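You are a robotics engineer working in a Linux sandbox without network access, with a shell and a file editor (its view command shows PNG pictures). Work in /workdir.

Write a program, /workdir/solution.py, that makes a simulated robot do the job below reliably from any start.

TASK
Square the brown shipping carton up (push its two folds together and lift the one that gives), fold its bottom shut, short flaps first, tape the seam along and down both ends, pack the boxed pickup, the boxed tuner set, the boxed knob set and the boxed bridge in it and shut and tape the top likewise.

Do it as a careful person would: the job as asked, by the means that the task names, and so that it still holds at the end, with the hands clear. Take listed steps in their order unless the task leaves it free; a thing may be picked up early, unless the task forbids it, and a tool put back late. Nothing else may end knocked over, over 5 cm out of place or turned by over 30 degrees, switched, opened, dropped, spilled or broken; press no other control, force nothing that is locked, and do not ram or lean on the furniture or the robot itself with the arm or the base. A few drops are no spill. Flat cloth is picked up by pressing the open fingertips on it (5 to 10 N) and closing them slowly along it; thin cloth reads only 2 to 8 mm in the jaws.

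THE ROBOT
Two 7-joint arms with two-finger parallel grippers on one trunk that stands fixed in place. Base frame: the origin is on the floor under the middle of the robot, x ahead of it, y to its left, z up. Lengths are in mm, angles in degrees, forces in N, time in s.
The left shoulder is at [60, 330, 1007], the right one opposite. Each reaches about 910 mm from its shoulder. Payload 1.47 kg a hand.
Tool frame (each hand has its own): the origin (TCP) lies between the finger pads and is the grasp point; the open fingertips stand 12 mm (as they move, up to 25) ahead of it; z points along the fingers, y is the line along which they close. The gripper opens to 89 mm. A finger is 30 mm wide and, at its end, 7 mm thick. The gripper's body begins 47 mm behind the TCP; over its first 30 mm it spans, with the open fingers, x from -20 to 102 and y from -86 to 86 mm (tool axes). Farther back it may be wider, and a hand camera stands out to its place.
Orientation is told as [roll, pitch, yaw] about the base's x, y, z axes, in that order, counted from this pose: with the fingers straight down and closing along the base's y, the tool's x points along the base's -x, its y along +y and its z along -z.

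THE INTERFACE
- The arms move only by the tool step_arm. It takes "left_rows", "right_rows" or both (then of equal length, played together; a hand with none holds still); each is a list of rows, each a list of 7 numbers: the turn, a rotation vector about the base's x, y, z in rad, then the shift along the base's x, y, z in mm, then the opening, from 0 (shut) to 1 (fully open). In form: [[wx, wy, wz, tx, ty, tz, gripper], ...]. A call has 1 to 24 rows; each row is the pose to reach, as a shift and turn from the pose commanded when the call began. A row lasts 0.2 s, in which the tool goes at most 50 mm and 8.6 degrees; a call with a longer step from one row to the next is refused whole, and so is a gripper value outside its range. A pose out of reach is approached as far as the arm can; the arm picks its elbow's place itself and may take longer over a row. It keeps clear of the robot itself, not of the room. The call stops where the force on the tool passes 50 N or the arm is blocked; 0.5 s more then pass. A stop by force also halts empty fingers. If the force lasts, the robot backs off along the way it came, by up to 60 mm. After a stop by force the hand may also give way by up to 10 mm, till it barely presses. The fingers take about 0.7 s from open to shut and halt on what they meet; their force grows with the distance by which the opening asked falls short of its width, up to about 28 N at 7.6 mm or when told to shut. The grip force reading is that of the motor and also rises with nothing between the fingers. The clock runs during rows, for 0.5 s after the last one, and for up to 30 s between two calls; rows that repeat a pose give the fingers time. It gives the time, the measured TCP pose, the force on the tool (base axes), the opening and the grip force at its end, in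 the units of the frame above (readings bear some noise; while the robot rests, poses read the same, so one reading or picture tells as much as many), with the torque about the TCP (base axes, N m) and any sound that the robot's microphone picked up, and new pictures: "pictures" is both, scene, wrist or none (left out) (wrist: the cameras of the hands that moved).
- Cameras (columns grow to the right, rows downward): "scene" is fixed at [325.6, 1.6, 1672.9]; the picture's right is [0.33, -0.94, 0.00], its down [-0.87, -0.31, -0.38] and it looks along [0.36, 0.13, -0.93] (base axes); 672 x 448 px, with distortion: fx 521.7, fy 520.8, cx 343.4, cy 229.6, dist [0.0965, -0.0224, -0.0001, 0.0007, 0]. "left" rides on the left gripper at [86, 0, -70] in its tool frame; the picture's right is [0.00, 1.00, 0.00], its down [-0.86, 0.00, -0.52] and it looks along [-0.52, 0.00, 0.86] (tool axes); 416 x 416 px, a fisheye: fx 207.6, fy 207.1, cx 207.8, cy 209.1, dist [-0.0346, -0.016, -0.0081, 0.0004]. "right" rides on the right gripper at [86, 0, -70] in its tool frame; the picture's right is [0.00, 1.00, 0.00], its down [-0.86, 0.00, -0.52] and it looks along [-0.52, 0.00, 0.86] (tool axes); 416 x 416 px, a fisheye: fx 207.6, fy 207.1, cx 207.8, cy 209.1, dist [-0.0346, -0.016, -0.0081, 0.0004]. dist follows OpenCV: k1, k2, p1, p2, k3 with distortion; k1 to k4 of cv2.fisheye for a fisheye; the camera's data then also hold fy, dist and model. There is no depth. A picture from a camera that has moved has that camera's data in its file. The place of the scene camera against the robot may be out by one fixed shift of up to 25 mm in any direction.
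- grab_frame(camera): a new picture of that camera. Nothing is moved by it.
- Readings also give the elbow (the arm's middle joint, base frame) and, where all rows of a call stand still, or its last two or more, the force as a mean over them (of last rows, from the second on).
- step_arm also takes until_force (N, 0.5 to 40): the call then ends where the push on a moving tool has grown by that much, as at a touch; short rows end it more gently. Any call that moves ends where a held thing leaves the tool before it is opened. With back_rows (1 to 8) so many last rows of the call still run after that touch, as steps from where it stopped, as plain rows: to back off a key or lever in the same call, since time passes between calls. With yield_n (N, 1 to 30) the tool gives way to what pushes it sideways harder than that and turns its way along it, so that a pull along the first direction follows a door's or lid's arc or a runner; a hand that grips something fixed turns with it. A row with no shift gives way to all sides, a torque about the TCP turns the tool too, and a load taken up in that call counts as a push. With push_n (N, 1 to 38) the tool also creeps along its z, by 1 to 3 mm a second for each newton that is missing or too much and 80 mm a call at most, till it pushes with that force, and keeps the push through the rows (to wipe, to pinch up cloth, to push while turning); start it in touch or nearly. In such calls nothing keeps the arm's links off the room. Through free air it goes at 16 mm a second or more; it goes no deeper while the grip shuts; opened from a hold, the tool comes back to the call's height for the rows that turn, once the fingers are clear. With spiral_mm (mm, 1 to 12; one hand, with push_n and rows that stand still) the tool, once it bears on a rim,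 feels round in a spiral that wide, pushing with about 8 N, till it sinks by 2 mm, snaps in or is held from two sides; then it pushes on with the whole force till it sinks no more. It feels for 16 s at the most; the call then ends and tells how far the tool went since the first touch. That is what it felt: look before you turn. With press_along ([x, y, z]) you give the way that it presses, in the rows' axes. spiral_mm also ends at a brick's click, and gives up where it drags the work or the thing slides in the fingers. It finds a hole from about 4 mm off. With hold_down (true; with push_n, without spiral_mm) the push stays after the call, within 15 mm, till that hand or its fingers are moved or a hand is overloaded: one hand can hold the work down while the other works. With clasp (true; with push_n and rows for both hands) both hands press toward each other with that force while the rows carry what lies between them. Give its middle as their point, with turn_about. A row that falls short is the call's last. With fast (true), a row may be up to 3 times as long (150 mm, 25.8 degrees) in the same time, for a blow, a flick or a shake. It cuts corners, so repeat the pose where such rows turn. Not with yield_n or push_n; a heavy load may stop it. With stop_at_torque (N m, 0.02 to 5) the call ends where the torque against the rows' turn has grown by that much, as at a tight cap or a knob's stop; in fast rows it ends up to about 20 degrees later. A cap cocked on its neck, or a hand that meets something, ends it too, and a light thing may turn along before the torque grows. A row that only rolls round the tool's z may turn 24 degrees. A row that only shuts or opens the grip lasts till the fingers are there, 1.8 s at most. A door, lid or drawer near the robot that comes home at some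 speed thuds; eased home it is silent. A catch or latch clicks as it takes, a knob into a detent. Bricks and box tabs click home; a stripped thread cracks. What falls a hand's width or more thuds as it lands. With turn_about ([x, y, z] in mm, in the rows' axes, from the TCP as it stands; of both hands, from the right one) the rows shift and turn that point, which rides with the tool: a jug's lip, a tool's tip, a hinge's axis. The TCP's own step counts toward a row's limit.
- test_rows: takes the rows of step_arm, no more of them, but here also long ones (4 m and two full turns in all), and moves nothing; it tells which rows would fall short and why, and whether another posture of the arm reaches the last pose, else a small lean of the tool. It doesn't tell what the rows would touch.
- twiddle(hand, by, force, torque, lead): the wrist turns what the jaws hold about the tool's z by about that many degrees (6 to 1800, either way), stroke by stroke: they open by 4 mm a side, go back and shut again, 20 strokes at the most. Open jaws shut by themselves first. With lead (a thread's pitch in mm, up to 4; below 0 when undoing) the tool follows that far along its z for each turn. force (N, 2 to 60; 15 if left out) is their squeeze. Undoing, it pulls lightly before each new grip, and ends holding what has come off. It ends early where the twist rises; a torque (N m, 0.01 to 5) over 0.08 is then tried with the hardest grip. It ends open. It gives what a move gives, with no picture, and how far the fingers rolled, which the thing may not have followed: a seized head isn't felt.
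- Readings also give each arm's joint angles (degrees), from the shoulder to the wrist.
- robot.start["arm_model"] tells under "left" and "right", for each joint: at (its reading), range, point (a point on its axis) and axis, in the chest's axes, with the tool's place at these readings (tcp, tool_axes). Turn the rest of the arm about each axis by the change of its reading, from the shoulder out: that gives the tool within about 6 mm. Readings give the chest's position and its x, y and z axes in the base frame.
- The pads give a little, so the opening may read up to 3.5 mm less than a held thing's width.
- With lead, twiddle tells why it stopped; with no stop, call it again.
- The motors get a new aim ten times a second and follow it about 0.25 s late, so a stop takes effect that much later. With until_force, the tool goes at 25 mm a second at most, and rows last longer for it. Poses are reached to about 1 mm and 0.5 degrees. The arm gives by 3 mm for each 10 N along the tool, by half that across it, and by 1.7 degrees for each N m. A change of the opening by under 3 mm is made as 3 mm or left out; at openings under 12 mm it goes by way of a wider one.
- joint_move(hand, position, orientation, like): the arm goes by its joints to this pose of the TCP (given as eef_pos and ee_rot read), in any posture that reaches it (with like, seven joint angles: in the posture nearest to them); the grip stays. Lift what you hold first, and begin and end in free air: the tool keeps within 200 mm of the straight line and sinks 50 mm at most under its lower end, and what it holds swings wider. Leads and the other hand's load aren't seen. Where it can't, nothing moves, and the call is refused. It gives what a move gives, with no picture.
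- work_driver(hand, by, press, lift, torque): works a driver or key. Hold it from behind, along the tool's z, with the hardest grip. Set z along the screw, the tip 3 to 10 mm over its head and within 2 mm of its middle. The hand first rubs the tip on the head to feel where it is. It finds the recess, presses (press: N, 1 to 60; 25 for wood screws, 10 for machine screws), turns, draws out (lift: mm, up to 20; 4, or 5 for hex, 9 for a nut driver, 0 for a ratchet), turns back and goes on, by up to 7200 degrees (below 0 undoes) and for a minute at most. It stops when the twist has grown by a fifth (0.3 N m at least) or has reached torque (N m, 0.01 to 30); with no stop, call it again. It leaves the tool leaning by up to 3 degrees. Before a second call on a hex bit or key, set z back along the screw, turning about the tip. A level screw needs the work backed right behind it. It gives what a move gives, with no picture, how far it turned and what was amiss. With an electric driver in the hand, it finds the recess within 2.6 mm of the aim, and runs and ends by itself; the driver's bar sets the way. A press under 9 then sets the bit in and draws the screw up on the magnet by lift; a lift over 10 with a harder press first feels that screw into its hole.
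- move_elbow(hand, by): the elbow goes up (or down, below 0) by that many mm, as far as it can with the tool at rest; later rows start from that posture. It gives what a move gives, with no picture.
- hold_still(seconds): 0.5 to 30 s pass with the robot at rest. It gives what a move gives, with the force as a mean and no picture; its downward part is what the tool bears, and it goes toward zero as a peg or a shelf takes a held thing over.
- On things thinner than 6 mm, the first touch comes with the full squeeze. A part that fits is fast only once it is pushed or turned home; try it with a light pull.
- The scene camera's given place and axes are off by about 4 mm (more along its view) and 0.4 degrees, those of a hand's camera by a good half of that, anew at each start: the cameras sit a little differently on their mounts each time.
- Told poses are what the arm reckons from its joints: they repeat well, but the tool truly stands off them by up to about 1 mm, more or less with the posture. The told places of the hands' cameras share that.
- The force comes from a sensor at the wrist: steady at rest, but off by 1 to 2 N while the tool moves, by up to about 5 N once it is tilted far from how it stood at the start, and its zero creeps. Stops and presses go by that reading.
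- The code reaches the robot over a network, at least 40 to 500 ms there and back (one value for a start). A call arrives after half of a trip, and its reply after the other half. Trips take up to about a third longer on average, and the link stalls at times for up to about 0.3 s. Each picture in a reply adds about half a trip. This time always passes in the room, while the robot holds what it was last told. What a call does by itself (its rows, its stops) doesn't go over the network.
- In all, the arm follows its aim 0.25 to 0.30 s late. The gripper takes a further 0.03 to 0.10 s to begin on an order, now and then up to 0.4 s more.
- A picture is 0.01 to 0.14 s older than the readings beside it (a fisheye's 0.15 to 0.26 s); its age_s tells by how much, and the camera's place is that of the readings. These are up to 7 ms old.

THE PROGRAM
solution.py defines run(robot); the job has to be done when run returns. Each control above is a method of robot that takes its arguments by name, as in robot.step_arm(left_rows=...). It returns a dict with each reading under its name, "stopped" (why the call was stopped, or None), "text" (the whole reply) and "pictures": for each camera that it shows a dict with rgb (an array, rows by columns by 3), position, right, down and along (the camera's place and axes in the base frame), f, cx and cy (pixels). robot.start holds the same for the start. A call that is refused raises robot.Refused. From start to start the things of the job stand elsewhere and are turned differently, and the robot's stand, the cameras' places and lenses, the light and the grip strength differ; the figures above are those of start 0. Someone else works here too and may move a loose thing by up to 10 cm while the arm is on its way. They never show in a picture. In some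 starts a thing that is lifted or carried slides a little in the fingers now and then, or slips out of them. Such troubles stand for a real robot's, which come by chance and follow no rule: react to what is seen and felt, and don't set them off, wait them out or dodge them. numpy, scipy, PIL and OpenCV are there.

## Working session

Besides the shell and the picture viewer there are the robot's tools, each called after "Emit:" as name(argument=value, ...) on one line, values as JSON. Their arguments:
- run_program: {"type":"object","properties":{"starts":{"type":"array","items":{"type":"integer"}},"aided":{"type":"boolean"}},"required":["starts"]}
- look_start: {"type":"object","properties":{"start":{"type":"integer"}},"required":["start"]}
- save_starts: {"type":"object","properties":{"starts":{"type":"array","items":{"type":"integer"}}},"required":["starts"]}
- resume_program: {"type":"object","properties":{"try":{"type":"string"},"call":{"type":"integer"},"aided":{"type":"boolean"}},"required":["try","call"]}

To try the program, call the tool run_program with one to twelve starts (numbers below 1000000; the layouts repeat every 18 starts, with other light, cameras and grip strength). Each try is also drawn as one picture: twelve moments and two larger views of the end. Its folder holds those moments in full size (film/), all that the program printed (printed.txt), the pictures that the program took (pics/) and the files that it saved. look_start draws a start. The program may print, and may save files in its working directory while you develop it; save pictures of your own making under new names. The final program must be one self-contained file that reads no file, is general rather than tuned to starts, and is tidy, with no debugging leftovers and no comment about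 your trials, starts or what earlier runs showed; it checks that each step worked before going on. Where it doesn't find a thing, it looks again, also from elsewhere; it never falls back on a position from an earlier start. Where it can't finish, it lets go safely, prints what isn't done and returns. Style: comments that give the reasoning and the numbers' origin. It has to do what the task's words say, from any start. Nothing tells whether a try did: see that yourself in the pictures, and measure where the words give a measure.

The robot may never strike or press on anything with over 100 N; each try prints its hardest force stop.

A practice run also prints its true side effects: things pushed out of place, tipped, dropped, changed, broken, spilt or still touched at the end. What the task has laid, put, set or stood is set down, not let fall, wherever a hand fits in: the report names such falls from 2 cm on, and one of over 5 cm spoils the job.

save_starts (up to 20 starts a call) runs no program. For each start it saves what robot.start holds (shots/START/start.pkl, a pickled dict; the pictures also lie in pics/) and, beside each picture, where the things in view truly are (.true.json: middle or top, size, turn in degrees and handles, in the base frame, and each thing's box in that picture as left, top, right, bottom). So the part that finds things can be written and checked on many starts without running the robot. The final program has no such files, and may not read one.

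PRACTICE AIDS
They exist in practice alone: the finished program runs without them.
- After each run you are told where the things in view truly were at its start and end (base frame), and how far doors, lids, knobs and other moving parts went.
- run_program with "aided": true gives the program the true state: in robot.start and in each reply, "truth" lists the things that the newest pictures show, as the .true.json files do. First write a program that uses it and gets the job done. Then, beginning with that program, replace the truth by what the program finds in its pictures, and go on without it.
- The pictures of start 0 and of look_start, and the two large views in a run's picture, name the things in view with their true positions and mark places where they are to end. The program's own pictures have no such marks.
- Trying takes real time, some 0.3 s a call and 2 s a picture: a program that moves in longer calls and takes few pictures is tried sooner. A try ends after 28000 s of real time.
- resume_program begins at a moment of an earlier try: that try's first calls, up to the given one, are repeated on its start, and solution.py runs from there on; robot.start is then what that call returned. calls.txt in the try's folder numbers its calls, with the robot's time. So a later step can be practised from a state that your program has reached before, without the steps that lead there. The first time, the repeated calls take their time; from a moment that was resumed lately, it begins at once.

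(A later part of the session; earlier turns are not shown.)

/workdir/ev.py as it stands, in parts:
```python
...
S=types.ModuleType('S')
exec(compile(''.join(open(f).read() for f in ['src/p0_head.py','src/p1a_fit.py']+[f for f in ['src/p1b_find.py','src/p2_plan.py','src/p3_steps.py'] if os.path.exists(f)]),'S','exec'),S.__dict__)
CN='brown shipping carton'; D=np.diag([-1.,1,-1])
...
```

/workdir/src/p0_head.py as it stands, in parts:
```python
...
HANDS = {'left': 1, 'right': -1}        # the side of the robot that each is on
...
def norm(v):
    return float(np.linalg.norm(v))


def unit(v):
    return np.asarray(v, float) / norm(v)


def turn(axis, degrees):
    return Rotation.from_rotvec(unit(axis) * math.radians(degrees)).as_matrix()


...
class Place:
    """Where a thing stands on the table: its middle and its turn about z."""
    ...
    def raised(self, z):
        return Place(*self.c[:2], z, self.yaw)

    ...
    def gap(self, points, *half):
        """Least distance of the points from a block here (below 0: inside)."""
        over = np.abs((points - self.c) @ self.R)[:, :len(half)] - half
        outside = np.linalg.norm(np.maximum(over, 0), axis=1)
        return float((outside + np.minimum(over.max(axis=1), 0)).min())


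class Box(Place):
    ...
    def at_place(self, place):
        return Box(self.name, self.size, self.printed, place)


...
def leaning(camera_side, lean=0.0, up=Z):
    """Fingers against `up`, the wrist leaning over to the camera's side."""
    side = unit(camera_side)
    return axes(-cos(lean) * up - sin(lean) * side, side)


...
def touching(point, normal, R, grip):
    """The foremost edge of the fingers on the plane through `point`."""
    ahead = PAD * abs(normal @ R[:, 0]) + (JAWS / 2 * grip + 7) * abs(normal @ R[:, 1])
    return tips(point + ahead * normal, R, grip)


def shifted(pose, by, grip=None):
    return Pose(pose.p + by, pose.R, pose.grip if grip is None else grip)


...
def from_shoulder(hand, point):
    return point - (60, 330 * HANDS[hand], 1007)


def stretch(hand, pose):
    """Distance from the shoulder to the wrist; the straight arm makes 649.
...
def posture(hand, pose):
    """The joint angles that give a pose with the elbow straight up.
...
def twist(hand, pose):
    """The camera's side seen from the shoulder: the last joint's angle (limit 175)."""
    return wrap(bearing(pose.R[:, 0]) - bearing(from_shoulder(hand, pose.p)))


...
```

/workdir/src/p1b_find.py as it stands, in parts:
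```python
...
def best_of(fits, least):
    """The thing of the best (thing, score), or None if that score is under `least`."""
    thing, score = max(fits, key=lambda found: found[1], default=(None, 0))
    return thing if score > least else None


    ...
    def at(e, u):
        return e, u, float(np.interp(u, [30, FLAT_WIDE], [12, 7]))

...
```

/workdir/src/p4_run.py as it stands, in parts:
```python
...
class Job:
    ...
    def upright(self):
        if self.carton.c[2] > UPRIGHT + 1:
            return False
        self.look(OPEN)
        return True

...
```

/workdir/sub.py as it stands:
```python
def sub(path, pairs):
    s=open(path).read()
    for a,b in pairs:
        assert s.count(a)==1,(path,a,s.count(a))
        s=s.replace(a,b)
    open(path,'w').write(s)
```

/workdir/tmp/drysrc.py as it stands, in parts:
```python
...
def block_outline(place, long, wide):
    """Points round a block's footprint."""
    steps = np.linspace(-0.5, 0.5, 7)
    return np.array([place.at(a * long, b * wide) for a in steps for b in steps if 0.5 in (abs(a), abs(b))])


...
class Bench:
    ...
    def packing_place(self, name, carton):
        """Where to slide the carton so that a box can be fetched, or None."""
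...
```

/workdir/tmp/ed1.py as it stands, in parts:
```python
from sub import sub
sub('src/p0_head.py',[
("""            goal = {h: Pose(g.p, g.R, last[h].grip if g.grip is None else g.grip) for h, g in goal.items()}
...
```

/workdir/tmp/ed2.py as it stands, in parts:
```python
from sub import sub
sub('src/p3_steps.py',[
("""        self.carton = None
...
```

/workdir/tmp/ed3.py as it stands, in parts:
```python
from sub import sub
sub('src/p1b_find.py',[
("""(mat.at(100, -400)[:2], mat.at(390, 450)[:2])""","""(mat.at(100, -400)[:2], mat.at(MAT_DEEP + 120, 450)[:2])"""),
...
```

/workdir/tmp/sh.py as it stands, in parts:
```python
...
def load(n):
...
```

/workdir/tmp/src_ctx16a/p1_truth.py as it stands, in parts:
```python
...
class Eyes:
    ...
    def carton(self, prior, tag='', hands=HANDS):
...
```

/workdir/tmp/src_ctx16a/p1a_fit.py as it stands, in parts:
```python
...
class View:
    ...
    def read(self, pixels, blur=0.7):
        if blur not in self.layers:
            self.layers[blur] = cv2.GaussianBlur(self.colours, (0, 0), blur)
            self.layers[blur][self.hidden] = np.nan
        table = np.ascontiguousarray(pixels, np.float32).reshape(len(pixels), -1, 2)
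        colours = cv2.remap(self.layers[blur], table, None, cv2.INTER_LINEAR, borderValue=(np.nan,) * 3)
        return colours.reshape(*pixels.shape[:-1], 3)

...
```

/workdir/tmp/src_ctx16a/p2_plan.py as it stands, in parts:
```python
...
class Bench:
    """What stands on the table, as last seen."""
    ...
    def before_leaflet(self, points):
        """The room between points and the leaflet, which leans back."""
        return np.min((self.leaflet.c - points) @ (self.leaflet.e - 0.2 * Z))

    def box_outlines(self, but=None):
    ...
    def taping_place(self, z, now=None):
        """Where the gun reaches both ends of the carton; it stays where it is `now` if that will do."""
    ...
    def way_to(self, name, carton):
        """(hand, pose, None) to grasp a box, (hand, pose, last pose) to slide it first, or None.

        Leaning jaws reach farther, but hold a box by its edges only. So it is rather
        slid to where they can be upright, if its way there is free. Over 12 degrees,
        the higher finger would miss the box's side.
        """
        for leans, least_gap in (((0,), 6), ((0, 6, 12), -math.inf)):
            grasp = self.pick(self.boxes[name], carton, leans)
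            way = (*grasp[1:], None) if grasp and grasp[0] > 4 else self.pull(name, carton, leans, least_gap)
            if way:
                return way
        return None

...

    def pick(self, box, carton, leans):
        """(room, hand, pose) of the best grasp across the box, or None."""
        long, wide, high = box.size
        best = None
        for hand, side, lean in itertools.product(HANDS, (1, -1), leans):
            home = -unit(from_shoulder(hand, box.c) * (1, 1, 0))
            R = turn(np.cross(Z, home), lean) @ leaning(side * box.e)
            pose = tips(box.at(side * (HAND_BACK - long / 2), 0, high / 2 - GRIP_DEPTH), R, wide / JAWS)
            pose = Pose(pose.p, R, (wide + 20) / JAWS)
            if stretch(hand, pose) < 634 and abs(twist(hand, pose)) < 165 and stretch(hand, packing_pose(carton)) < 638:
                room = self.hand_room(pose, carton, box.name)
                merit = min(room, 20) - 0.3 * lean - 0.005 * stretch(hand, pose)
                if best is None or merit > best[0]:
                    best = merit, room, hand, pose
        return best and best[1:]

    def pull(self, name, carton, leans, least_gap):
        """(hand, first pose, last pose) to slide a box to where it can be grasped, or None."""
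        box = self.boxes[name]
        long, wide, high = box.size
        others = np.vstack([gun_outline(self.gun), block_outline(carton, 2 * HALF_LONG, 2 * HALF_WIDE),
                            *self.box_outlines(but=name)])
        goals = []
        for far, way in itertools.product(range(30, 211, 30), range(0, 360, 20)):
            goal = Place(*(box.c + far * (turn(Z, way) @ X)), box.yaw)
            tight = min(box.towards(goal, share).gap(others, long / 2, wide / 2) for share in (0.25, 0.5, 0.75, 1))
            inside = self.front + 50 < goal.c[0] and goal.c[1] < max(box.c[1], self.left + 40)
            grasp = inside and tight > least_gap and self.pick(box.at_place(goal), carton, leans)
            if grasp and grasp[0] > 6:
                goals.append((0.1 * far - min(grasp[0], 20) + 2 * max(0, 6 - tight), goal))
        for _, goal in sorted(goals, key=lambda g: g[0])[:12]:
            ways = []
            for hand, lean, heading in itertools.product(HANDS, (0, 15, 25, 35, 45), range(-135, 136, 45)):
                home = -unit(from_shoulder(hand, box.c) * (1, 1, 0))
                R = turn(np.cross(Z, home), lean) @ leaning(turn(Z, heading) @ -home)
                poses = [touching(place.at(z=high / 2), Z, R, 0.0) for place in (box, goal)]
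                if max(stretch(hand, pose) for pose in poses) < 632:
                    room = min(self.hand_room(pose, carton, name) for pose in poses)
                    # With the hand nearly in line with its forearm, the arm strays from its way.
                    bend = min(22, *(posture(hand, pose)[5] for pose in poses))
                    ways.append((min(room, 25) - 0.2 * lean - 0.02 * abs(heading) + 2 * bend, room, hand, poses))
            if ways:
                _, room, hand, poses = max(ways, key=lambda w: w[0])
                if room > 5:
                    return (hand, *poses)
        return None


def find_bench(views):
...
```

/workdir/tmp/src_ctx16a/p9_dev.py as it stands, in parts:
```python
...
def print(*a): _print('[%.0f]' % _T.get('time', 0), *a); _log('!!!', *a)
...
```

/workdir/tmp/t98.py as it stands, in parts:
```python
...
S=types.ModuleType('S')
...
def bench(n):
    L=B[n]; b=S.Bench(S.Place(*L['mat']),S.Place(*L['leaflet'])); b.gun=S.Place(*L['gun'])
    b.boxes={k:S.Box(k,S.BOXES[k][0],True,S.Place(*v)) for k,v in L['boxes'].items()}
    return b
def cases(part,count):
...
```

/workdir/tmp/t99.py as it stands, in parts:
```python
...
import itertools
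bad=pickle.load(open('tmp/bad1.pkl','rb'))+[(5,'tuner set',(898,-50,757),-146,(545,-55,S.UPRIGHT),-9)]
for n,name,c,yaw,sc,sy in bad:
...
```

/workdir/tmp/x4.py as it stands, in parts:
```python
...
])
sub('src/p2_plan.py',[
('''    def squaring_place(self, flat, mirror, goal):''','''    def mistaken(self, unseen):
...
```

```bash
cd /workdir && ./py tmp/t99.py
```

```text
3 bridge (748, -271) turned -115 carton gap 339 gun gap 164
     0 0 [(-24, 'r', 90, 616, 63), (-24, 'r', -90, 616, 63), (-25, 'r', 135, 616, 63)]
     0 15 [(-9, 'r', 90, 601, 60), (-9, 'r', -90, 601, 60), (-10, 'r', 135, 601, 60)]
     25 0 [(11, 'r', 90, 507, 15), (11, 'r', -90, 507, 15), (7, 'r', -135, 507, 15)]
     25 15 [(26, 'r', 90, 492, 13), (26, 'r', -90, 492, 13), (21, 'r', 135, 492, 13)]
     35 0 [(12, 'r', 90, 476, 24), (12, 'r', -90, 476, 24), (9, 'r', 45, 475, 25)]
     35 15 [(27, 'r', 90, 461, 22), (27, 'r', -90, 461, 22), (24, 'r', 45, 460, 22)]
     45 0 [(13, 'r', 90, 455, 5), (13, 'r', -90, 455, 5), (11, 'r', 45, 453, 5)]
     45 15 [(28, 'r', 90, 440, 3), (28, 'r', -90, 440, 3), (26, 'r', 45, 439, 3)]
     55 0 [(14, 'r', 90, 447, 14), (14, 'r', 45, 444, 13), (14, 'r', -90, 447, 14)]
     55 15 [(28, 'r', 90, 432, 16), (28, 'r', 45, 430, 15), (28, 'r', 0, 430, 15)]
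     65 0 [(16, 'r', 0, 449, 31), (12, 'r', 90, 452, 32), (12, 'r', -90, 452, 32)]
     65 15 [(28, 'r', 0, 436, 33), (6, 'r', 90, 439, 34), (6, 'r', -90, 439, 34)]
5 tuner set (904, -62) turned -144 carton gap 191 gun gap 302
     45 0 645
     45 15 [(26, 'r', 0, 630, 12), (21, 'r', 90, 631, 12), (21, 'r', -90, 631, 12)]
     55 15 [(-2, 'r', 135, 618, 6), (-2, 'r', 45, 618, 6), (-2, 'r', -45, 618, 6)]
     65 0 [(-14, 'r', 135, 631, 16), (-14, 'r', 45, 631, 16), (-14, 'r', -45, 631, 16)]
     65 15 [(-26, 'r', 135, 617, 21), (-26, 'r', 45, 617, 21), (-26, 'r', -45, 617, 21)]
5 tuner set (904, 16) turned -142 carton gap 183 gun gap 371
     45 0 660
     45 15 645
     55 15 [(34, 'l', 0, 632, 1), (26, 'l', 135, 632, 1), (26, 'l', 45, 632, 1)]
     65 15 [(34, 'l', 0, 631, 16), (20, 'l', 45, 631, 16), (20, 'l', -45, 631, 16)]
5 knob set (917, -165) turned -85 carton gap 239 gun gap 239
     45 0 632
     45 15 [(30, 'r', 135, 618, 8), (30, 'r', 90, 618, 7), (30, 'r', 45, 618, 8)]
     55 0 [(30, 'r', 45, 620, 6), (30, 'r', -45, 620, 6), (24, 'r', 90, 621, 6)]
     55 15 [(27, 'r', 45, 605, 10), (27, 'r', 0, 605, 10), (27, 'r', -45, 605, 10)]
     65 0 [(25, 'r', 0, 620, 20), (19, 'r', 90, 622, 20), (19, 'r', -90, 622, 20)]
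     65 15 [(26, 'r', 0, 605, 24), (19, 'r', 90, 607, 24), (19, 'r', -90, 607, 24)]
11 bridge (711, -363) turned 113 carton gap 228 gun gap 6
     0 0 [(-2, 'r', 135, 577, 56), (-2, 'r', -45, 577, 56), (-4, 'r', 90, 577, 56)]
     0 15 [(-6, 'r', 135, 562, 53), (-6, 'r', 0, 562, 53), (-6, 'r', -45, 562, 53)]
     25 0 [(-2, 'r', 135, 468, 11), (-2, 'r', -45, 468, 11), (-3, 'r', 90, 468, 10)]
     25 15 [(-6, 'r', 135, 453, 9), (-6, 'r', 0, 453, 9), (-6, 'r', -45, 453, 9)]
     35 0 [(-1, 'r', 135, 437, 18), (-1, 'r', -45, 437, 18), (-2, 'r', 90, 437, 18)]
     35 15 [(-5, 'r', 0, 422, 16), (-7, 'r', 135, 422, 16), (-7, 'r', -45, 422, 16)]
     45 0 [(-4, 'r', 0, 416, 0), (-8, 'r', 135, 415, 0), (-8, 'r', 45, 415, 0)]
     45 15 [(-5, 'r', 0, 401, 2), (-8, 'r', 135, 401, 2), (-8, 'r', -45, 401, 2)]
     55 0 [(-7, 'r', 0, 408, 18), (-23, 'r', 135, 408, 18), (-23, 'r', 45, 408, 18)]
     55 15 [(-7, 'r', 0, 394, 19), (-23, 'r', 135, 393, 19), (-23, 'r', 45, 393, 19)]
     65 0 [(-19, 'r', 90, 417, 36), (-19, 'r', -90, 417, 36), (-21, 'r', 45, 414, 36)]
     65 15 [(-19, 'r', 90, 404, 38), (-19, 'r', -90, 404, 38), (-23, 'r', 135, 400, 37)]
13 knob set (589, 5) turned 118 carton gap -3 gun gap 201
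     0 0 [(-18, 'l', -135, 546, 51), (-20, 'r', 45, 551, 52), (-20, 'r', -135, 551, 52)]
     0 15 [(-26, 'r', -90, 536, 50), (-26, 'l', -135, 531, 49), (-29, 'r', 45, 536, 50)]
     25 0 [(-27, 'r', -45, 443, 8), (-37, 'r', 0, 443, 8), (-38, 'r', 135, 443, 8)]
     25 15 [(-28, 'r', 135, 428, 7), (-28, 'r', -45, 428, 7), (-38, 'r', 0, 428, 7)]
     35 0 [(-26, 'r', -45, 411, 15), (-33, 'r', 135, 411, 15), (-38, 'r', 0, 411, 15)]
     35 15 [(-33, 'r', 45, 396, 13), (-36, 'r', -135, 396, 13), (-37, 'r', -90, 397, 12)]
     45 0 [(-36, 'r', 135, 390, 3), (-36, 'r', -45, 390, 3), (-37, 'r', 45, 390, 3)]
     45 15 [(-28, 'r', -90, 377, 5), (-29, 'r', -135, 375, 4), (-37, 'r', 0, 376, 4)]
     55 0 [(-28, 'r', -90, 385, 21), (-33, 'r', -135, 383, 20), (-36, 'r', 0, 383, 20)]
     55 15 [(-21, 'r', -90, 371, 23), (-24, 'r', -135, 369, 22), (-36, 'r', 135, 369, 22)]
     65 0 [(-21, 'r', -90, 394, 39), (-31, 'r', -135, 390, 38), (-39, 'r', 0, 390, 38)]
     65 15 [(-17, 'r', -90, 380, 41), (-22, 'r', -135, 377, 40), (-30, 'r', 0, 377, 40)]
17 knob set (702, 34) turned 33 carton gap -1 gun gap 224
     0 15 [(-34, 'l', 45, 617, 64), (-35, 'l', 0, 617, 64), (-36, 'l', 90, 617, 64)]
     25 0 [(-45, 'l', 0, 524, 18), (-47, 'l', 135, 524, 18), (-47, 'l', -45, 524, 18)]
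     25 15 [(-48, 'l', 0, 509, 16), (-51, 'l', 135, 509, 16), (-51, 'l', -45, 509, 16)]
     35 0 [(-53, 'r', 0, 522, 4), (-53, 'l', 0, 491, 29), (-55, 'r', 45, 522, 4)]
     35 15 [(-56, 'r', 45, 507, 2), (-56, 'r', -135, 507, 2), (-56, 'l', 0, 477, 25)]
     45 0 [(-56, 'r', 90, 501, 13), (-59, 'l', 135, 469, 8), (-59, 'l', -45, 469, 8)]
     45 15 [(-60, 'r', 45, 485, 11), (-60, 'r', -135, 485, 11), (-63, 'l', 135, 455, 6)]
     55 0 [(-64, 'l', -90, 462, 11), (-67, 'r', 90, 491, 7), (-72, 'r', 0, 490, 6)]
     55 15 [(-67, 'l', 0, 446, 13), (-68, 'r', 0, 475, 8), (-69, 'l', -90, 447, 13)]
     65 0 [(-67, 'l', -90, 467, 30), (-68, 'r', 90, 495, 25), (-73, 'r', -90, 495, 25)]
     65 15 [(-70, 'r', 0, 479, 27), (-70, 'l', 0, 450, 31), (-71, 'r', 45, 478, 27)]
5 tuner set (898, -50) turned -146 carton gap 186 gun gap 309
     45 0 643
     45 15 [(26, 'r', 0, 628, 11), (21, 'r', 90, 629, 11), (21, 'r', -90, 629, 11)]
     55 0 [(2, 'r', 135, 630, 2), (2, 'r', 45, 630, 2), (2, 'r', -45, 630, 2)]
     55 15 [(-12, 'r', 135, 615, 7), (-12, 'r', 45, 615, 7), (-12, 'r', -45, 615, 7)]
     65 0 [(-14, 'r', 135, 629, 17), (-14, 'r', 45, 629, 17), (-14, 'r', -45, 629, 17)]
     65 15 [(-27, 'r', 135, 615, 21), (-27, 'r', 45, 615, 21), (-27, 'r', -45, 615, 21)]
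```

```bash
cd /workdir && cat > tmp/ed4.py <<'EOF'
from sub import sub
sub('src/p2_plan.py',[
("""            for hand, lean, heading in itertools.product(HANDS, (0, 15, 25, 35, 45), range(-135, 136, 45)):
                home = -unit(from_shoulder(hand, box.c) * (1, 1, 0))
                R = turn(np.cross(Z, home), lean) @ leaning(turn(Z, heading) @ -home)
                poses = [touching(place.at(z=high / 2), Z, R, 0.0) for place in (box, goal)]
""","""            # Pressed off its middle, a box turns as it slides, so its near end is taken only for the reach.
            for hand, lean, heading, off in itertools.product(HANDS, (0, 15, 25, 35, 45, 55), range(-135, 136, 45),
                                                              (0, long / 2 - 22)):
                home = -unit(from_shoulder(hand, box.c) * (1, 1, 0))
                R = turn(np.cross(Z, home), lean) @ leaning(turn(Z, heading) @ -home)
                poses = [touching(place.at(math.copysign(off, home @ box.e), 0, high / 2), Z, R, 0.0) for place in (box, goal)]
"""),
("""                    ways.append((min(room, 25) - 0.2 * lean - 0.02 * abs(heading) + 2 * bend, room, hand, poses))
            if ways:
                _, room, hand, poses = max(ways, key=lambda w: w[0])
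                if room > 5:
                    return (hand, *poses)
""","""                    if room > 5:
                        ways.append(((hand, *poses), min(room, 25) - 0.2 * lean - 0.02 * abs(heading) + 2 * bend - 2 * off))
            if ways:
                return best_of(ways, -math.inf)
"""),
])
EOF
cp src/p2_plan.py tmp/p2_old.py; ./py tmp/ed4.py; cat > tmp/t100.py <<'EOF'
from t98 import *
O=types.ModuleType('O')
exec(compile(''.join(open(f).read() for f in ['src/p0_head.py','src/p1a_fit.py','src/p1b_find.py','tmp/p2_old.py','src/p3_steps.py']),'O','exec'),O.__dict__)
def show(w):
    if not w: return None
    h,p,q=w; return (h[0],*p.p.round().astype(int).tolist(),round(np.degrees(np.arccos(-p.R[2,2]))),round(S.twist(h,p)),round(S.stretch(h,p)),round(S.posture(h,p)[5]),q and (q.p-p.p)[:2].round().astype(int).tolist())
def both(b,name,site):
    t0=time.time(); new=show(b.way_to(name,site)); t1=time.time()
    o=O.Bench.__new__(O.Bench); o.__dict__.update(b.__dict__); old=show(o.way_to(name,site))
    return old,new,round(t1-t0,1)
bad=pickle.load(open('tmp/bad1.pkl','rb'))+[(5,'tuner set',(898,-50,757),-146,(545,-55,S.UPRIGHT),-9)]
for n,name,c,yaw,sc,sy in bad:
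    b=bench(n)
    for g in list(S.BOXES)[:list(S.BOXES).index(name)]: del b.boxes[g]
    box=b.boxes[name]=b.boxes[name].at_place(S.Place(*c,yaw)); site=S.Place(*sc,sy)
    print(n,name,box,*both(b,name,site))
print('as laid out')
for n in range(18):
    b=bench(n); site=b.taping_place(S.ON_FLAPS).raised(S.UPRIGHT)
    for name in S.BOXES:
        old,new,t=both(b,name,site)
        if old!=new: print(n,name,old,new,t)
        del b.boxes[name]
EOF
./py tmp/t100.py
```

```text
3 bridge (748, -271) turned -115 None ('r', 734, -272, 792, 35, -90, 476, 24, [-60, 0]) 0.2
5 tuner set (904, -62) turned -144 None ('r', 865, -84, 803, 45, 55, 619, 9, [-105, 182]) 0.3
5 tuner set (904, 16) turned -142 None None 0.5
5 knob set (917, -165) turned -85 None ('r', 897, -169, 790, 55, 90, 621, 6, [-120, 0]) 0.3
11 bridge (711, -363) turned 113 None ('r', 702, -343, 793, 0, -2, 567, 54, [46, 39]) 0.1
13 knob set (589, 5) turned 118 None None 3.1
17 knob set (702, 34) turned 33 None None 1.5
5 tuner set (898, -50) turned -146 None ('r', 858, -71, 803, 45, 55, 616, 8, [-105, 182]) 0.3
as laid out
7 tuner set ('r', 776, -4, 803, 25, 0, 613, 34, [-92, -77]) ('l', 776, 4, 803, 25, -48, 613, 34, [-60, 104]) 0.2
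8 knob set ('l', 796, 8, 799, 25, -48, 631, 38, [-75, 130]) ('r', 788, -14, 799, 25, 48, 621, 35, [-85, -31]) 0.1
```

View /workdir/runs/070_start502/film.png

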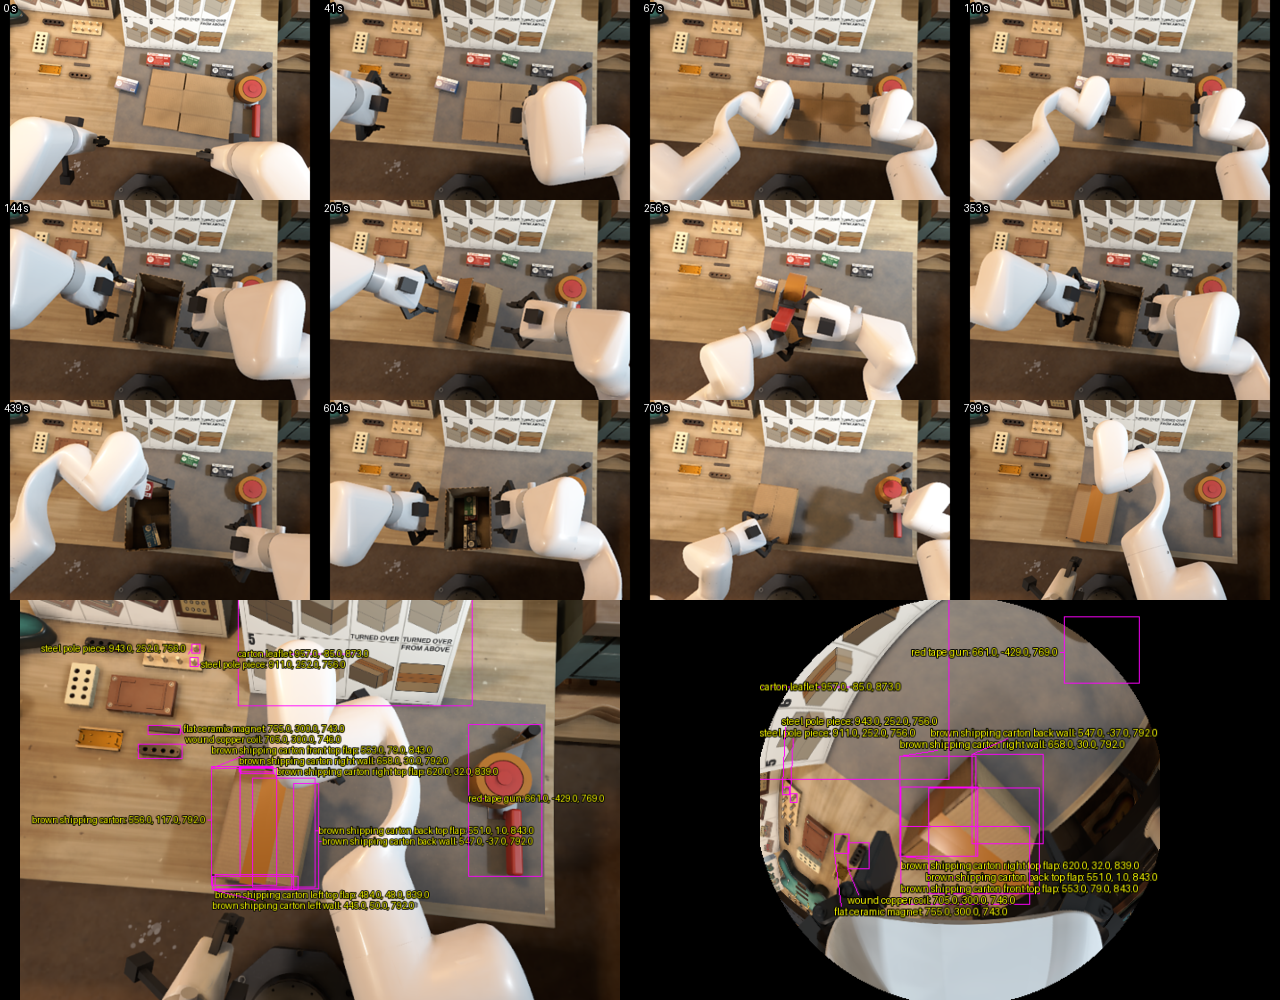

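```bash
cd /workdir && cat > tmp/ed5b.py <<'EOF'
from sub import sub
sub('src/p2_plan.py',[
("""        Leaning jaws reach farther, but hold a box by its edges only. So it is rather
        slid to where they can be upright, if its way there is free. Over 12 degrees,
        the higher finger would miss the box's side.
        \"\"\"
        for leans, least_gap in (((0,), 6), ((0, 6, 12), -math.inf)):
            grasp = self.pick(self.boxes[name], carton, leans)
            way = (*grasp[1:], None) if grasp and grasp[0] > 4 else self.pull(name, carton, leans, least_gap)
""","""        Leaning jaws reach farther, but hold a box by its edges only. So it is rather slid to
        where they can be upright. Only if no such `neat` way is free may the jaws lean, and
        may a box be slid by its end, or so that it nudges another.
        \"\"\"
        for neat in (True, False):
            grasp = self.pick(self.boxes[name], carton, neat)
            way = (*grasp[1:], None) if grasp and grasp[0] > 4 else self.pull(name, carton, neat)
"""),
("""    def pick(self, box, carton, leans):
""","""    def pick(self, box, carton, neat):
"""),
("""        for hand, side, lean in itertools.product(HANDS, (1, -1), leans):
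""","""        # Over 12 degrees, the higher finger would miss the box's side.
        for hand, side, lean in itertools.product(HANDS, (1, -1), (0,) if neat else (0, 6, 12)):
"""),
("""    def pull(self, name, carton, leans, least_gap):
""","""    def pull(self, name, carton, neat):
"""),
("""            grasp = inside and tight > least_gap and self.pick(box.at_place(goal), carton, leans)
""","""            grasp = inside and (tight > 6 or not neat) and self.pick(box.at_place(goal), carton, neat)
"""),
("""            # Pressed off its middle, a box turns as it slides, so its near end is taken only for the reach.
            for hand, lean, heading, off in itertools.product(HANDS, (0, 15, 25, 35, 45, 55), range(-135, 136, 45),
                                                              (0, long / 2 - 22)):
""","""            for hand, lean, heading, off in itertools.product(HANDS, (0, 15, 25, 35, 45, 55), range(-135, 136, 45),
                                                              (0,) if neat else (0, long / 2 - 22)):
"""),
("""                if max(stretch(hand, pose) for pose in poses) < 632:
""","""                if max(stretch(hand, pose) for pose in poses) < (632 if neat else 638):
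"""),
])
EOF
./py tmp/ed5b.py; ./py tmp/t100.py; sed -n '/    def pull/,/^def find_bench/p' src/p2_plan.py
```

```text
3 bridge (748, -271) turned -115 None ('r', 734, -272, 792, 35, -90, 476, 24, [-60, 0]) 0.1
5 tuner set (904, -62) turned -144 None ('r', 865, -84, 803, 45, 55, 619, 9, [-105, 182]) 0.3
5 tuner set (904, 16) turned -142 None ('l', 863, 6, 801, 55, -59, 632, 3, [-115, 96]) 0.3
5 knob set (917, -165) turned -85 None ('r', 899, -168, 793, 45, -90, 633, 12, [-120, 0]) 0.3
11 bridge (711, -363) turned 113 None ('r', 702, -343, 793, 0, -2, 567, 54, [46, 39]) 0.8
13 knob set (589, 5) turned 118 None None 2.5
17 knob set (702, 34) turned 33 None None 1.5
5 tuner set (898, -50) turned -146 None ('r', 858, -71, 803, 45, 55, 616, 8, [-105, 182]) 0.3
as laid out
7 tuner set ('r', 776, -4, 803, 25, 0, 613, 34, [-92, -77]) ('l', 776, 4, 803, 25, -48, 613, 34, [-60, 104]) 0.1
8 knob set ('l', 796, 8, 799, 25, -48, 631, 38, [-75, 130]) ('r', 793, -2, 799, 35, -51, 601, 17, [-92, -77]) 0.2
    def pull(self, name, carton, neat):
        """(hand, first pose, last pose) to slide a box to where it can be grasped, or None."""
        box = self.boxes[name]
        long, wide, high = box.size
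        others = np.vstack([gun_outline(self.gun), block_outline(carton, 2 * HALF_LONG, 2 * HALF_WIDE),
                            *self.box_outlines(but=name)])
        goals = []
        for far, way in itertools.product(range(30, 211, 30), range(0, 360, 20)):
            goal = Place(*(box.c + far * (turn(Z, way) @ X)), box.yaw)
            tight = min(box.towards(goal, share).gap(others, long / 2, wide / 2) for share in (0.25, 0.5, 0.75, 1))
            inside = self.front + 50 < goal.c[0] and goal.c[1] < max(box.c[1], self.left + 40)
            grasp = inside and (tight > 6 or not neat) and self.pick(box.at_place(goal), carton, neat)
            if grasp and grasp[0] > 6:
                goals.append((0.1 * far - min(grasp[0], 20) + 2 * max(0, 6 - tight), goal))
        for _, goal in sorted(goals, key=lambda g: g[0])[:12]:
            ways = []
            for hand, lean, heading, off in itertools.product(HANDS, (0, 15, 25, 35, 45, 55), range(-135, 136, 45),
                                                              (0,) if neat else (0, long / 2 - 22)):
                home = -unit(from_shoulder(hand, box.c) * (1, 1, 0))
                R = turn(np.cross(Z, home), lean) @ leaning(turn(Z, heading) @ -home)
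                poses = [touching(place.at(math.copysign(off, home @ box.e), 0, high / 2), Z, R, 0.0) for place in (box, goal)]
                if max(stretch(hand, pose) for pose in poses) < (632 if neat else 638):
                    room = min(self.hand_room(pose, carton, name) for pose in poses)
                    # With the hand nearly in line with its forearm, the arm strays from its way.
                    bend = min(22, *(posture(hand, pose)[5] for pose in poses))
                    if room > 5:
                        ways.append(((hand, *poses), min(room, 25) - 0.2 * lean - 0.02 * abs(heading) + 2 * bend - 2 * off))
            if ways:
                return best_of(ways, -math.inf)
        return None


def find_bench(views):
```

```bash
cd /workdir && cat > tmp/ed6.py <<'EOF'
from sub import sub
sub('src/p2_plan.py',[
("""        for _, goal in sorted(goals, key=lambda g: g[0])[:12]:
            ways = []
""","""        ways = []
        for cost, goal in sorted(goals, key=lambda g: g[0])[:12]:
"""),
("""                        ways.append(((hand, *poses), min(room, 25) - 0.2 * lean - 0.02 * abs(heading) + 2 * bend - 2 * off))
            if ways:
                return best_of(ways, -math.inf)
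        return None
""","""                        merit = min(room, 25) + 2 * bend - 0.2 * lean - 0.02 * abs(heading) - 2 * off - cost
                        ways.append(((hand, *poses), merit))
        return best_of(ways, -math.inf)
"""),
])
EOF
./py tmp/ed6.py; sed -i 's/if old!=new: print/if old!=new or new and new[-1]: print/' tmp/t100.py; ./py tmp/t100.py
```

```text
3 bridge (748, -271) turned -115 None ('r', 734, -272, 792, 35, -90, 476, 24, [-60, 0]) 0.5
5 tuner set (904, -62) turned -144 None ('r', 865, -84, 803, 45, 55, 619, 9, [-105, 182]) 0.5
5 tuner set (904, 16) turned -142 None ('l', 863, 6, 801, 55, -59, 632, 3, [-115, 96]) 0.5
5 knob set (917, -165) turned -85 None ('r', 899, -168, 793, 45, -90, 633, 12, [-120, 0]) 0.7
11 bridge (711, -363) turned 113 None ('r', 702, -343, 793, 0, -2, 567, 54, [46, 39]) 1.6
13 knob set (589, 5) turned 118 None None 2.6
17 knob set (702, 34) turned 33 None None 1.5
5 tuner set (898, -50) turned -146 None ('r', 858, -71, 803, 45, 55, 616, 8, [-105, 182]) 0.5
as laid out
0 tuner set ('l', 813, 189, 803, 25, 0, 592, 29, [-69, 58]) ('l', 813, 189, 803, 25, 0, 592, 29, [-69, 58]) 0.3
0 bridge ('r', 816, -77, 797, 25, 0, 625, 36, [-113, -41]) ('r', 816, -77, 797, 25, 0, 625, 36, [-113, -41]) 0.1
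1 knob set ('l', 727, 55, 798, 15, 0, 584, 40, [5, 30]) ('l', 727, 55, 798, 15, 0, 584, 40, [5, 30]) 0.6
4 tuner set ('r', 777, -80, 802, 15, 0, 622, 48, [-60, 0]) ('r', 777, -80, 802, 15, 0, 622, 48, [-60, 0]) 0.6
5 tuner set ('l', 824, -27, 803, 45, 55, 621, 9, [-138, 116]) ('r', 827, -40, 803, 35, 0, 617, 22, [-105, 182]) 0.2
5 knob set ('r', 809, -162, 799, 25, 0, 595, 29, [-85, -31]) ('r', 809, -162, 799, 25, 0, 595, 29, [-85, -31]) 0.2
5 bridge ('r', 800, -281, 796, 15, 0, 604, 43, [-46, 39]) ('r', 800, -281, 796, 15, 0, 604, 43, [-46, 39]) 0.4
6 pickup ('l', 735, 94, 804, 15, 0, 578, 39, [-5, 30]) ('l', 735, 94, 804, 15, 0, 578, 39, [-5, 30]) 0.7
6 tuner set ('r', 721, -42, 802, 15, 46, 584, 40, [-30, 0]) ('r', 721, -42, 802, 15, 0, 584, 40, [-23, -19]) 0.7
7 tuner set ('r', 776, -4, 803, 25, 0, 613, 34, [-92, -77]) ('l', 776, 4, 803, 25, 0, 613, 34, [-31, 177]) 0.6
7 knob set ('r', 773, -140, 798, 15, 0, 601, 43, [-28, 10]) ('r', 773, -140, 798, 15, 0, 601, 43, [-28, 10]) 0.5
7 bridge ('r', 775, -264, 796, 15, 0, 580, 39, [-46, 39]) ('r', 775, -264, 796, 15, 0, 580, 39, [-46, 39]) 0.4
8 knob set ('l', 796, 8, 799, 25, -48, 631, 38, [-75, 130]) ('l', 796, 8, 799, 25, -48, 631, 38, [-75, 130]) 0.5
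8 bridge ('r', 793, -123, 796, 15, 46, 624, 49, [-56, 21]) ('r', 793, -123, 796, 15, 46, 624, 49, [-56, 21]) 0.5
10 tuner set ('r', 720, 22, 802, 15, 0, 611, 46, [-23, 19]) ('r', 720, 22, 802, 15, 0, 611, 46, [-10, 59]) 0.7
11 tuner set ('l', 768, 54, 802, 15, 0, 622, 49, [-46, 39]) ('l', 768, 54, 802, 15, 0, 622, 49, [-46, 39]) 0.6
11 knob set ('r', 752, -47, 798, 15, 0, 611, 45, [-56, -21]) ('r', 752, -47, 798, 15, 0, 611, 45, [-10, -59]) 0.6
12 tuner set ('l', 734, 56, 802, 15, 46, 590, 41, [-56, 21]) ('l', 734, 56, 802, 15, 0, 590, 41, [-69, 58]) 0.6
12 bridge ('r', 770, -109, 796, 15, 0, 606, 44, [-46, 39]) ('r', 770, -109, 796, 15, 0, 606, 44, [-46, 39]) 0.6
14 knob set ('l', 766, 88, 798, 15, 0, 609, 45, [-23, 19]) ('l', 766, 88, 798, 15, 0, 609, 45, [-23, 19]) 0.6
15 knob set ('r', 753, -69, 798, 15, 0, 603, 43, [-56, 21]) ('r', 753, -69, 798, 15, 0, 603, 43, [-56, -21]) 0.6
16 tuner set ('r', 789, -36, 803, 25, -48, 613, 34, [-75, 130]) ('r', 789, -36, 803, 25, -48, 613, 34, [-90, 156]) 0.2
16 knob set ('r', 805, -167, 798, 15, 46, 625, 49, [-56, 21]) ('r', 805, -167, 798, 15, 46, 625, 49, [-56, -21]) 0.4
16 bridge ('r', 770, -304, 796, 15, 0, 574, 38, [-15, 26]) ('r', 770, -304, 796, 15, 0, 574, 38, [-15, 26]) 0.4
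17 tuner set ('l', 801, 149, 802, 15, 0, 625, 49, [-56, 21]) ('l', 801, 149, 802, 15, 0, 625, 49, [-56, 21]) 0.5
17 knob set ('l', 782, 12, 799, 25, 0, 616, 34, [-90, 156]) ('l', 782, 12, 799, 25, 0, 616, 34, [-105, -182]) 0.3
17 bridge ('r', 805, -159, 796, 15, 0, 628, 49, [-56, -21]) ('r', 805, -159, 796, 15, 0, 628, 49, [-56, -21]) 0.4
```

```bash
cd /workdir && cat > tmp/ed7.py <<'EOF'
from sub import sub
sub('src/p2_plan.py',[
("""                poses = [touching(place.at(math.copysign(off, home @ box.e), 0, high / 2), Z, R, 0.0) for place in (box, goal)]
""","""                first = touching(box.at(math.copysign(off, home @ box.e), 0, high / 2), Z, R, 0.0)
                poses = [shifted(first, share * (goal.c - box.c)) for share in (0, 0.5, 1)]
"""),
("""                        merit = min(room, 25) + 2 * bend - 0.2 * lean - 0.02 * abs(heading) - 2 * off - cost
                        ways.append(((hand, *poses), merit))
""","""                        merit = min(room, 25) + 2 * bend - 0.2 * lean - 0.02 * abs(heading) - 2 * off - cost
                        ways.append(((hand, first, poses[-1]), merit))
"""),
])
EOF
./py tmp/ed7.py; sed -i 's/if old!=new or new and new\[-1\]: print/if old!=new: print/' tmp/t100.py; ./py tmp/t100.py | cut -c1-150; (./py dry.py 0 2 4 6 8 10 12 14 16 > tmp/d0.txt 2>&1 & ./py dry.py 1 3 5 7 9 11 13 15 17 > tmp/d1.txt 2>&1; wait); grep -hE "####|pull|slide_box|fetch|Stopped|arms|incomplete" tmp/d0.txt tmp/d1.txt | cut -c1-130
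```

```text
3 bridge (748, -271) turned -115 None ('r', 734, -272, 792, 35, -90, 476, 24, [-60, 0]) 0.6
5 tuner set (904, -62) turned -144 None ('r', 865, -84, 803, 45, -54, 619, 9, [-161, -135]) 0.5
5 tuner set (904, 16) turned -142 None ('l', 863, 6, 801, 55, -59, 632, 3, [-115, 96]) 0.6
5 knob set (917, -165) turned -85 None ('r', 899, -168, 793, 45, -90, 633, 12, [-120, 0]) 0.8
11 bridge (711, -363) turned 113 None ('r', 702, -343, 793, 0, -2, 567, 54, [46, 39]) 1.8
13 knob set (589, 5) turned 118 None None 3.3
17 knob set (702, 34) turned 33 None None 1.8
5 tuner set (898, -50) turned -146 None None 0.6
as laid out
5 tuner set ('l', 824, -27, 803, 45, 55, 621, 9, [-138, 116]) ('l', 824, -27, 803, 45, 55, 621, 9, [-105, 182]) 0.2
5 knob set ('r', 809, -162, 799, 25, 0, 595, 29, [-85, -31]) ('r', 809, -162, 799, 25, -48, 595, 29, [-85, -31]) 0.3
6 tuner set ('r', 721, -42, 802, 15, 46, 584, 40, [-30, 0]) ('r', 721, -42, 802, 15, 0, 584, 40, [-23, -19]) 0.9
7 tuner set ('r', 776, -4, 803, 25, 0, 613, 34, [-92, -77]) ('l', 776, 4, 803, 25, 0, 613, 34, [-31, 177]) 0.7
10 tuner set ('r', 720, 22, 802, 15, 0, 611, 46, [-23, 19]) ('r', 720, 22, 802, 15, 0, 611, 46, [-10, 59]) 0.9
11 knob set ('r', 752, -47, 798, 15, 0, 611, 45, [-56, -21]) ('r', 752, -47, 798, 15, 0, 611, 45, [-10, -59]) 0.8
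12 tuner set ('l', 734, 56, 802, 15, 46, 590, 41, [-56, 21]) ('l', 734, 56, 802, 15, 46, 590, 41, [-69, 58]) 0.9
15 knob set ('r', 753, -69, 798, 15, 0, 603, 43, [-56, 21]) ('r', 753, -69, 798, 15, 0, 603, 43, [-56, -21]) 0.9
16 tuner set ('r', 789, -36, 803, 25, -48, 613, 34, [-75, 130]) ('l', 786, -25, 803, 35, 51, 606, 19, [-105, 182]) 0.3
16 knob set ('r', 805, -167, 798, 15, 46, 625, 49, [-56, 21]) ('r', 805, -167, 798, 15, 46, 625, 49, [-56, -21]) 0.5
17 knob set ('l', 782, 12, 799, 25, 0, 616, 34, [-90, 156]) ('r', 782, 4, 799, 25, 0, 623, 36, [-105, -182]) 0.4
#### start 0
    pull tuner set left [-69.  58.   0.]
    pull bridge right [-113.  -41.    0.]
#### start 2
#### start 4
    pull tuner set right [-60.   0.   0.]
#### start 6
    pull pickup left [-5. 30.  0.]
    pull tuner set right [-23. -19.   0.]
#### start 8
    pull knob set right [-92. -77.   0.]
    pull bridge right [-56.  21.   0.]
#### start 10
    pull tuner set right [-10.  59.   0.]
#### start 12
    pull tuner set left [-28.  10.   0.]
    pull knob set left [-5. 30.  0.]
    pull bridge right [-56.  21.   0.]
#### start 14
    pull knob set left [-23.  19.   0.]
#### start 16
    pull tuner set left [-75. 130.   0.]
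    pull knob set right [-56. -21.   0.]
    pull bridge right [-15.  26.   0.]
#### start 1
    pull knob set left [ 5. 30.  0.]
#### start 3
#### start 5
    pull tuner set left [-105.  182.    0.]
    pull knob set right [-85. -31.   0.]
    pull bridge right [-30.   0.   0.]
#### start 7
    pull tuner set left [-31. 177.   0.]
    pull knob set right [-28.  10.   0.]
    pull bridge right [-46.  39.   0.]
#### start 9
#### start 11
    pull tuner set left [-46.  39.   0.]
    pull knob set right [-45. -78.   0.]
#### start 13
15 incomplete
#### start 17
    pull tuner set left [-56.  21.   0.]
    pull knob set left [-31. 177.   0.]
    pull bridge right [-56. -21.   0.]
```

```bash
cd /workdir && cat > tmp/t101.py <<'EOF'
from t98 import *
def show(w):
    if not w: return None
    h,p,q=w; return (h[0],round(np.degrees(np.arccos(-p.R[2,2]))),round(S.stretch(h,p)),round(S.posture(h,p)[5]),q and (q.p-p.p)[:2].round().astype(int).tolist())
n,name=5,'tuner set'
for x,y in [(898,-50),(880,-40),(900,0),(910,-30),(920,-60),(925,0),(890,40),(900,-90)]:
    b=bench(n); del b.boxes['pickup']
    box=b.boxes[name]=b.boxes[name].at_place(S.Place(x,y,757,-146)); site=S.Place(545,-55,S.UPRIGHT,-9)
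    t0=time.time(); w=b.way_to(name,site); g=None
    if not w:
        g=b.packing_place(name,site); w=g and b.way_to(name,g)
    print(x,y,g,show(w),round(time.time()-t0,1))
EOF
./py tmp/t101.py
```

```text
898 -50 (540, -60) turned -12 ('r', 45, 616, 8, [-161, -135]) 2.0
880 -40 None ('r', 35, 626, 24, [-105, 182]) 0.8
900 0 None ('l', 55, 633, 3, [-115, 96]) 0.7
910 -30 (530, -50) turned -18 ('r', 45, 634, 13, [-161, -135]) 3.0
920 -60 None None 4.6
925 0 None None 4.2
890 40 None ('l', 55, 626, 3, [-138, 116]) 0.1
900 -90 (550, -30) turned -6 ('r', 45, 608, 5, [-169, -62]) 3.1
```

```bash
cd /workdir && cat > tmp/ed8.py <<'EOF'
from sub import sub
sub('src/p2_plan.py',[
("""        \"\"\"(hand, first pose, last pose) to slide a box to where it can be grasped, or None.\"\"\"
        box = self.boxes[name]
""","""        \"\"\"(hand, first pose, last pose) to slide a box to where it can be grasped, or None.

        A remote box is at first only drawn nearer, for the hand leans too far there to pass the carton.
        \"\"\"
        def remote(place):
            return min(norm(from_shoulder(hand, place.c)[:2]) for hand in HANDS) > 820

        box = self.boxes[name]
"""),
("""            grasp = inside and (tight > 6 or not neat) and self.pick(box.at_place(goal), carton, neat)
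            if grasp and grasp[0] > 6:
                goals.append((0.1 * far - min(grasp[0], 20) + 2 * max(0, 6 - tight), goal))
""","""            if inside and (tight > 6 or not neat) and not remote(goal):
                room = tight + 7 if remote(box) else (self.pick(box.at_place(goal), carton, neat) or [0])[0]
                if room > 6:
                    goals.append((0.1 * far - min(room, 20) + 2 * max(0, 6 - tight), goal))
"""),
])
EOF
./py tmp/ed8.py; cat > tmp/t101.py <<'EOF'
from t98 import *
def show(w):
    if not w: return None
    h,p,q=w; return (h[0],round(np.degrees(np.arccos(-p.R[2,2]))),round(S.stretch(h,p)),round(S.posture(h,p)[5]),q and (q.p-p.p)[:2].round().astype(int).tolist())
def chain(b,name,site):
    out=[]
    for _ in range(6):
        w=b.way_to(name,site)
        if not w:
            site=b.packing_place(name,site); out.append(site)
            if not site: return out
            continue
        out.append(show(w))
        if not w[2]: return out
        box=b.boxes[name]; b.boxes[name]=box.at_place(S.Place(*(box.c+w[2].p-w[1].p),box.yaw))
    return out+[None]
if __name__=='__main__':
  n,name=5,'tuner set'
  for x,y in [(840,-35),(898,-50),(880,-40),(900,0),(910,-30),(920,-60),(925,0),(890,40),(900,-90)]:
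    b=bench(n); del b.boxes['pickup']
    box=b.boxes[name]=b.boxes[name].at_place(S.Place(x,y,757,-146)); site=S.Place(545,-55,S.UPRIGHT,-9)
    print(x,y,*chain(b,name,site))
EOF
./py tmp/t101.py
```

```text
840 -35 ('r', 35, 617, 22, [-23, 19]) ('l', 35, 616, 21, [-75, 130]) ('l', 0, 634, 68, None)
898 -50 (530, -20) turned -18 ('r', 45, 616, 8, [-90, 0]) ('r', 25, 615, 34, [-69, -58]) ('r', 0, 629, 66, None)
880 -40 ('r', 35, 626, 24, [-75, 130]) ('l', 25, 599, 30, [-69, 58]) ('l', 0, 618, 63, None)
900 0 ('l', 55, 633, 3, [-69, 58]) ('l', 45, 578, 32, [-92, 77]) ('l', 0, 625, 65, None)
910 -30 (530, -50) turned -18 ('r', 45, 634, 13, [-75, 130]) ('l', 25, 625, 37, [-120, 0]) ('l', 0, 625, 65, None)
920 -60 (530, -60) turned -18 ('r', 45, 634, 13, [-90, 156]) ('l', 25, 621, 36, [-85, 31]) ('l', 0, 633, 68, None)
925 0 None
890 40 ('l', 55, 626, 3, [-56, 21]) ('l', 45, 579, 32, [-92, 77]) ('l', 0, 626, 65, None)
900 -90 ('r', 35, 630, 26, [-75, 130]) ('l', 45, 578, 32, [-75, 130]) ('l', 0, 626, 65, None)
```

```bash
cd /workdir && cat > tmp/t102.py <<'EOF'
from t101 import *
tot=0; low=0; bad=0; ln={}
for n,name,b,site in cases(int(sys.argv[1]),int(sys.argv[2])):
    box=b.boxes[name]
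    if site.gap(S.block_outline(box,*box.size[:2]),S.HALF_LONG,S.HALF_WIDE)<3: continue
    tot+=1; c=chain(b,name,site); ln[len(c)]=ln.get(len(c),0)+1
    if c[-1] is None: bad+=1; print('FAIL',n,name,box,*c,flush=True)
    elif any(isinstance(x,tuple) and x[3]<15 for x in c): low+=1; print('low',n,name,box,*c,flush=True)
print(tot,'bad',bad,'low',low,ln)
EOF
(./py tmp/t102.py 0 12 > tmp/mc0.txt 2>&1 &  ./py tmp/t102.py 1 12 > tmp/mc1.txt 2>&1; wait); cat tmp/mc0.txt tmp/mc1.txt | cut -c1-190
```

```text
low 0 bridge (854, 1) turned 14 ('r', 55, 608, 9, [-30, -52]) ('r', 25, 629, 38, [-113, -41]) ('r', 0, 633, 67, None)
429 bad 0 low 1 {1: 246, 2: 170, 3: 13}
FAIL 3 bridge (772, -185) turned -123 None
low 5 tuner set (904, -62) turned -144 (540, 0) turned -6 ('r', 45, 619, 9, [-90, 0]) ('r', 25, 617, 35, [-69, -58]) ('r', 0, 632, 67, None)
low 5 tuner set (904, 16) turned -142 ('l', 55, 632, 3, [-69, 58]) ('l', 45, 576, 32, [-92, 77]) ('l', 0, 624, 65, None)
low 5 tuner set (892, 39) turned -142 ('l', 55, 628, 3, [-45, 78]) ('l', 25, 631, 39, [-120, 0]) ('l', 0, 630, 67, None)
low 5 tuner set (911, -54) turned -147 (530, -80) turned 0 ('r', 45, 628, 11, [-90, 156]) ('l', 25, 611, 33, [-69, 58]) ('l', 0, 631, 67, None)
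low 17 knob set (871, -26) turned 31 ('r', 45, 627, 10, [-85, -31]) ('r', 25, 592, 29, [-92, -77]) ('r', 0, 610, 61, None)
low 17 bridge (901, -186) turned 132 ('r', 55, 602, 11, [-46, 39]) ('r', 35, 600, 17, [-120, 0]) ('r', 0, 631, 66, None)
427 bad 1 low 6 {1: 246, 2: 157, 3: 20, 4: 4}
```

```bash
cd /workdir && cat > tmp/ed9.py <<'EOF'
from sub import sub
sub('src/p2_plan.py',[
("""        \"\"\"The room between points and the leaflet, which leans back.\"\"\"
        return np.min((self.leaflet.c - points) @ (self.leaflet.e - 0.2 * Z))
""","""        \"\"\"The room between points and the leaflet. It leans back, and is 424 wide with nothing to its right.\"\"\"
        to_foot = self.leaflet.c - points
        return np.min(np.maximum(to_foot @ (self.leaflet.e - 0.2 * Z), to_foot @ self.leaflet.u - 240))
"""),
])
EOF
./py tmp/ed9.py; cat > tmp/t103.py <<'EOF'
from t101 import *
b=bench(3)
for k in list(S.BOXES)[:3]: del b.boxes[k]
b.boxes['bridge']=b.boxes['bridge'].at_place(S.Place(772,-185,754,-123)); print(chain(b,'bridge',S.Place(410,110,S.UPRIGHT,0)))
for n in range(18):
    b=bench(n); site=b.taping_place(S.ON_FLAPS).raised(S.UPRIGHT); out=[]
    for name in S.BOXES:
        c=chain(b,name,site); site=next((x for x in c[::-1] if isinstance(x,S.Place)),site)
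        if len(c)>1: out+=[name[:3],*[x if not isinstance(x,tuple) else x[:2]+x[3:] for x in c[:-1]]]
        assert c[-1]; del b.boxes[name]
    print(n,*out)
EOF
./py tmp/t103.py; ./mka.sh src/p9_dev.py
```

```text
[('r', 25, 543, 20, [-23, -19]), ('r', 0, 614, 61, None)]
0 tun ('l', 25, 29, [-69, 58]) bri ('r', 25, 36, [-113, -41])
1 kno ('l', 15, 40, [5, 30])
2
3
4 tun ('r', 15, 48, [-60, 0])
5 tun ('r', 35, 22, [-15, -26]) ('l', 45, 8, [-31, 177]) ('l', 15, 48, [-46, 39]) kno ('r', 25, 29, [-85, -31]) bri ('r', 15, 43, [-46, 39])
6 pic ('l', 15, 39, [-5, 30]) tun ('r', 15, 40, [-23, -19])
7 tun ('l', 25, 34, [-31, 177]) kno ('r', 15, 43, [-28, 10]) bri ('r', 15, 39, [-46, 39])
8 kno ('l', 25, 38, [-75, 130]) bri ('r', 15, 49, [-56, 21])
9
10 tun ('r', 15, 46, [-10, 59])
11 tun ('l', 15, 49, [-46, 39]) kno ('r', 15, 45, [-10, -59])
12 tun ('l', 15, 41, [-69, 58]) bri ('r', 15, 44, [-46, 39])
13
14 kno ('l', 15, 45, [-23, 19])
15 kno ('r', 15, 43, [-56, -21])
16 tun ('l', 35, 19, [-105, 182]) kno ('r', 15, 49, [-56, -21]) bri ('r', 15, 38, [-15, 26])
17 tun ('l', 15, 49, [-56, 21]) kno ('r', 25, 36, [-105, -182]) bri ('r', 15, 49, [-56, -21])
built
```

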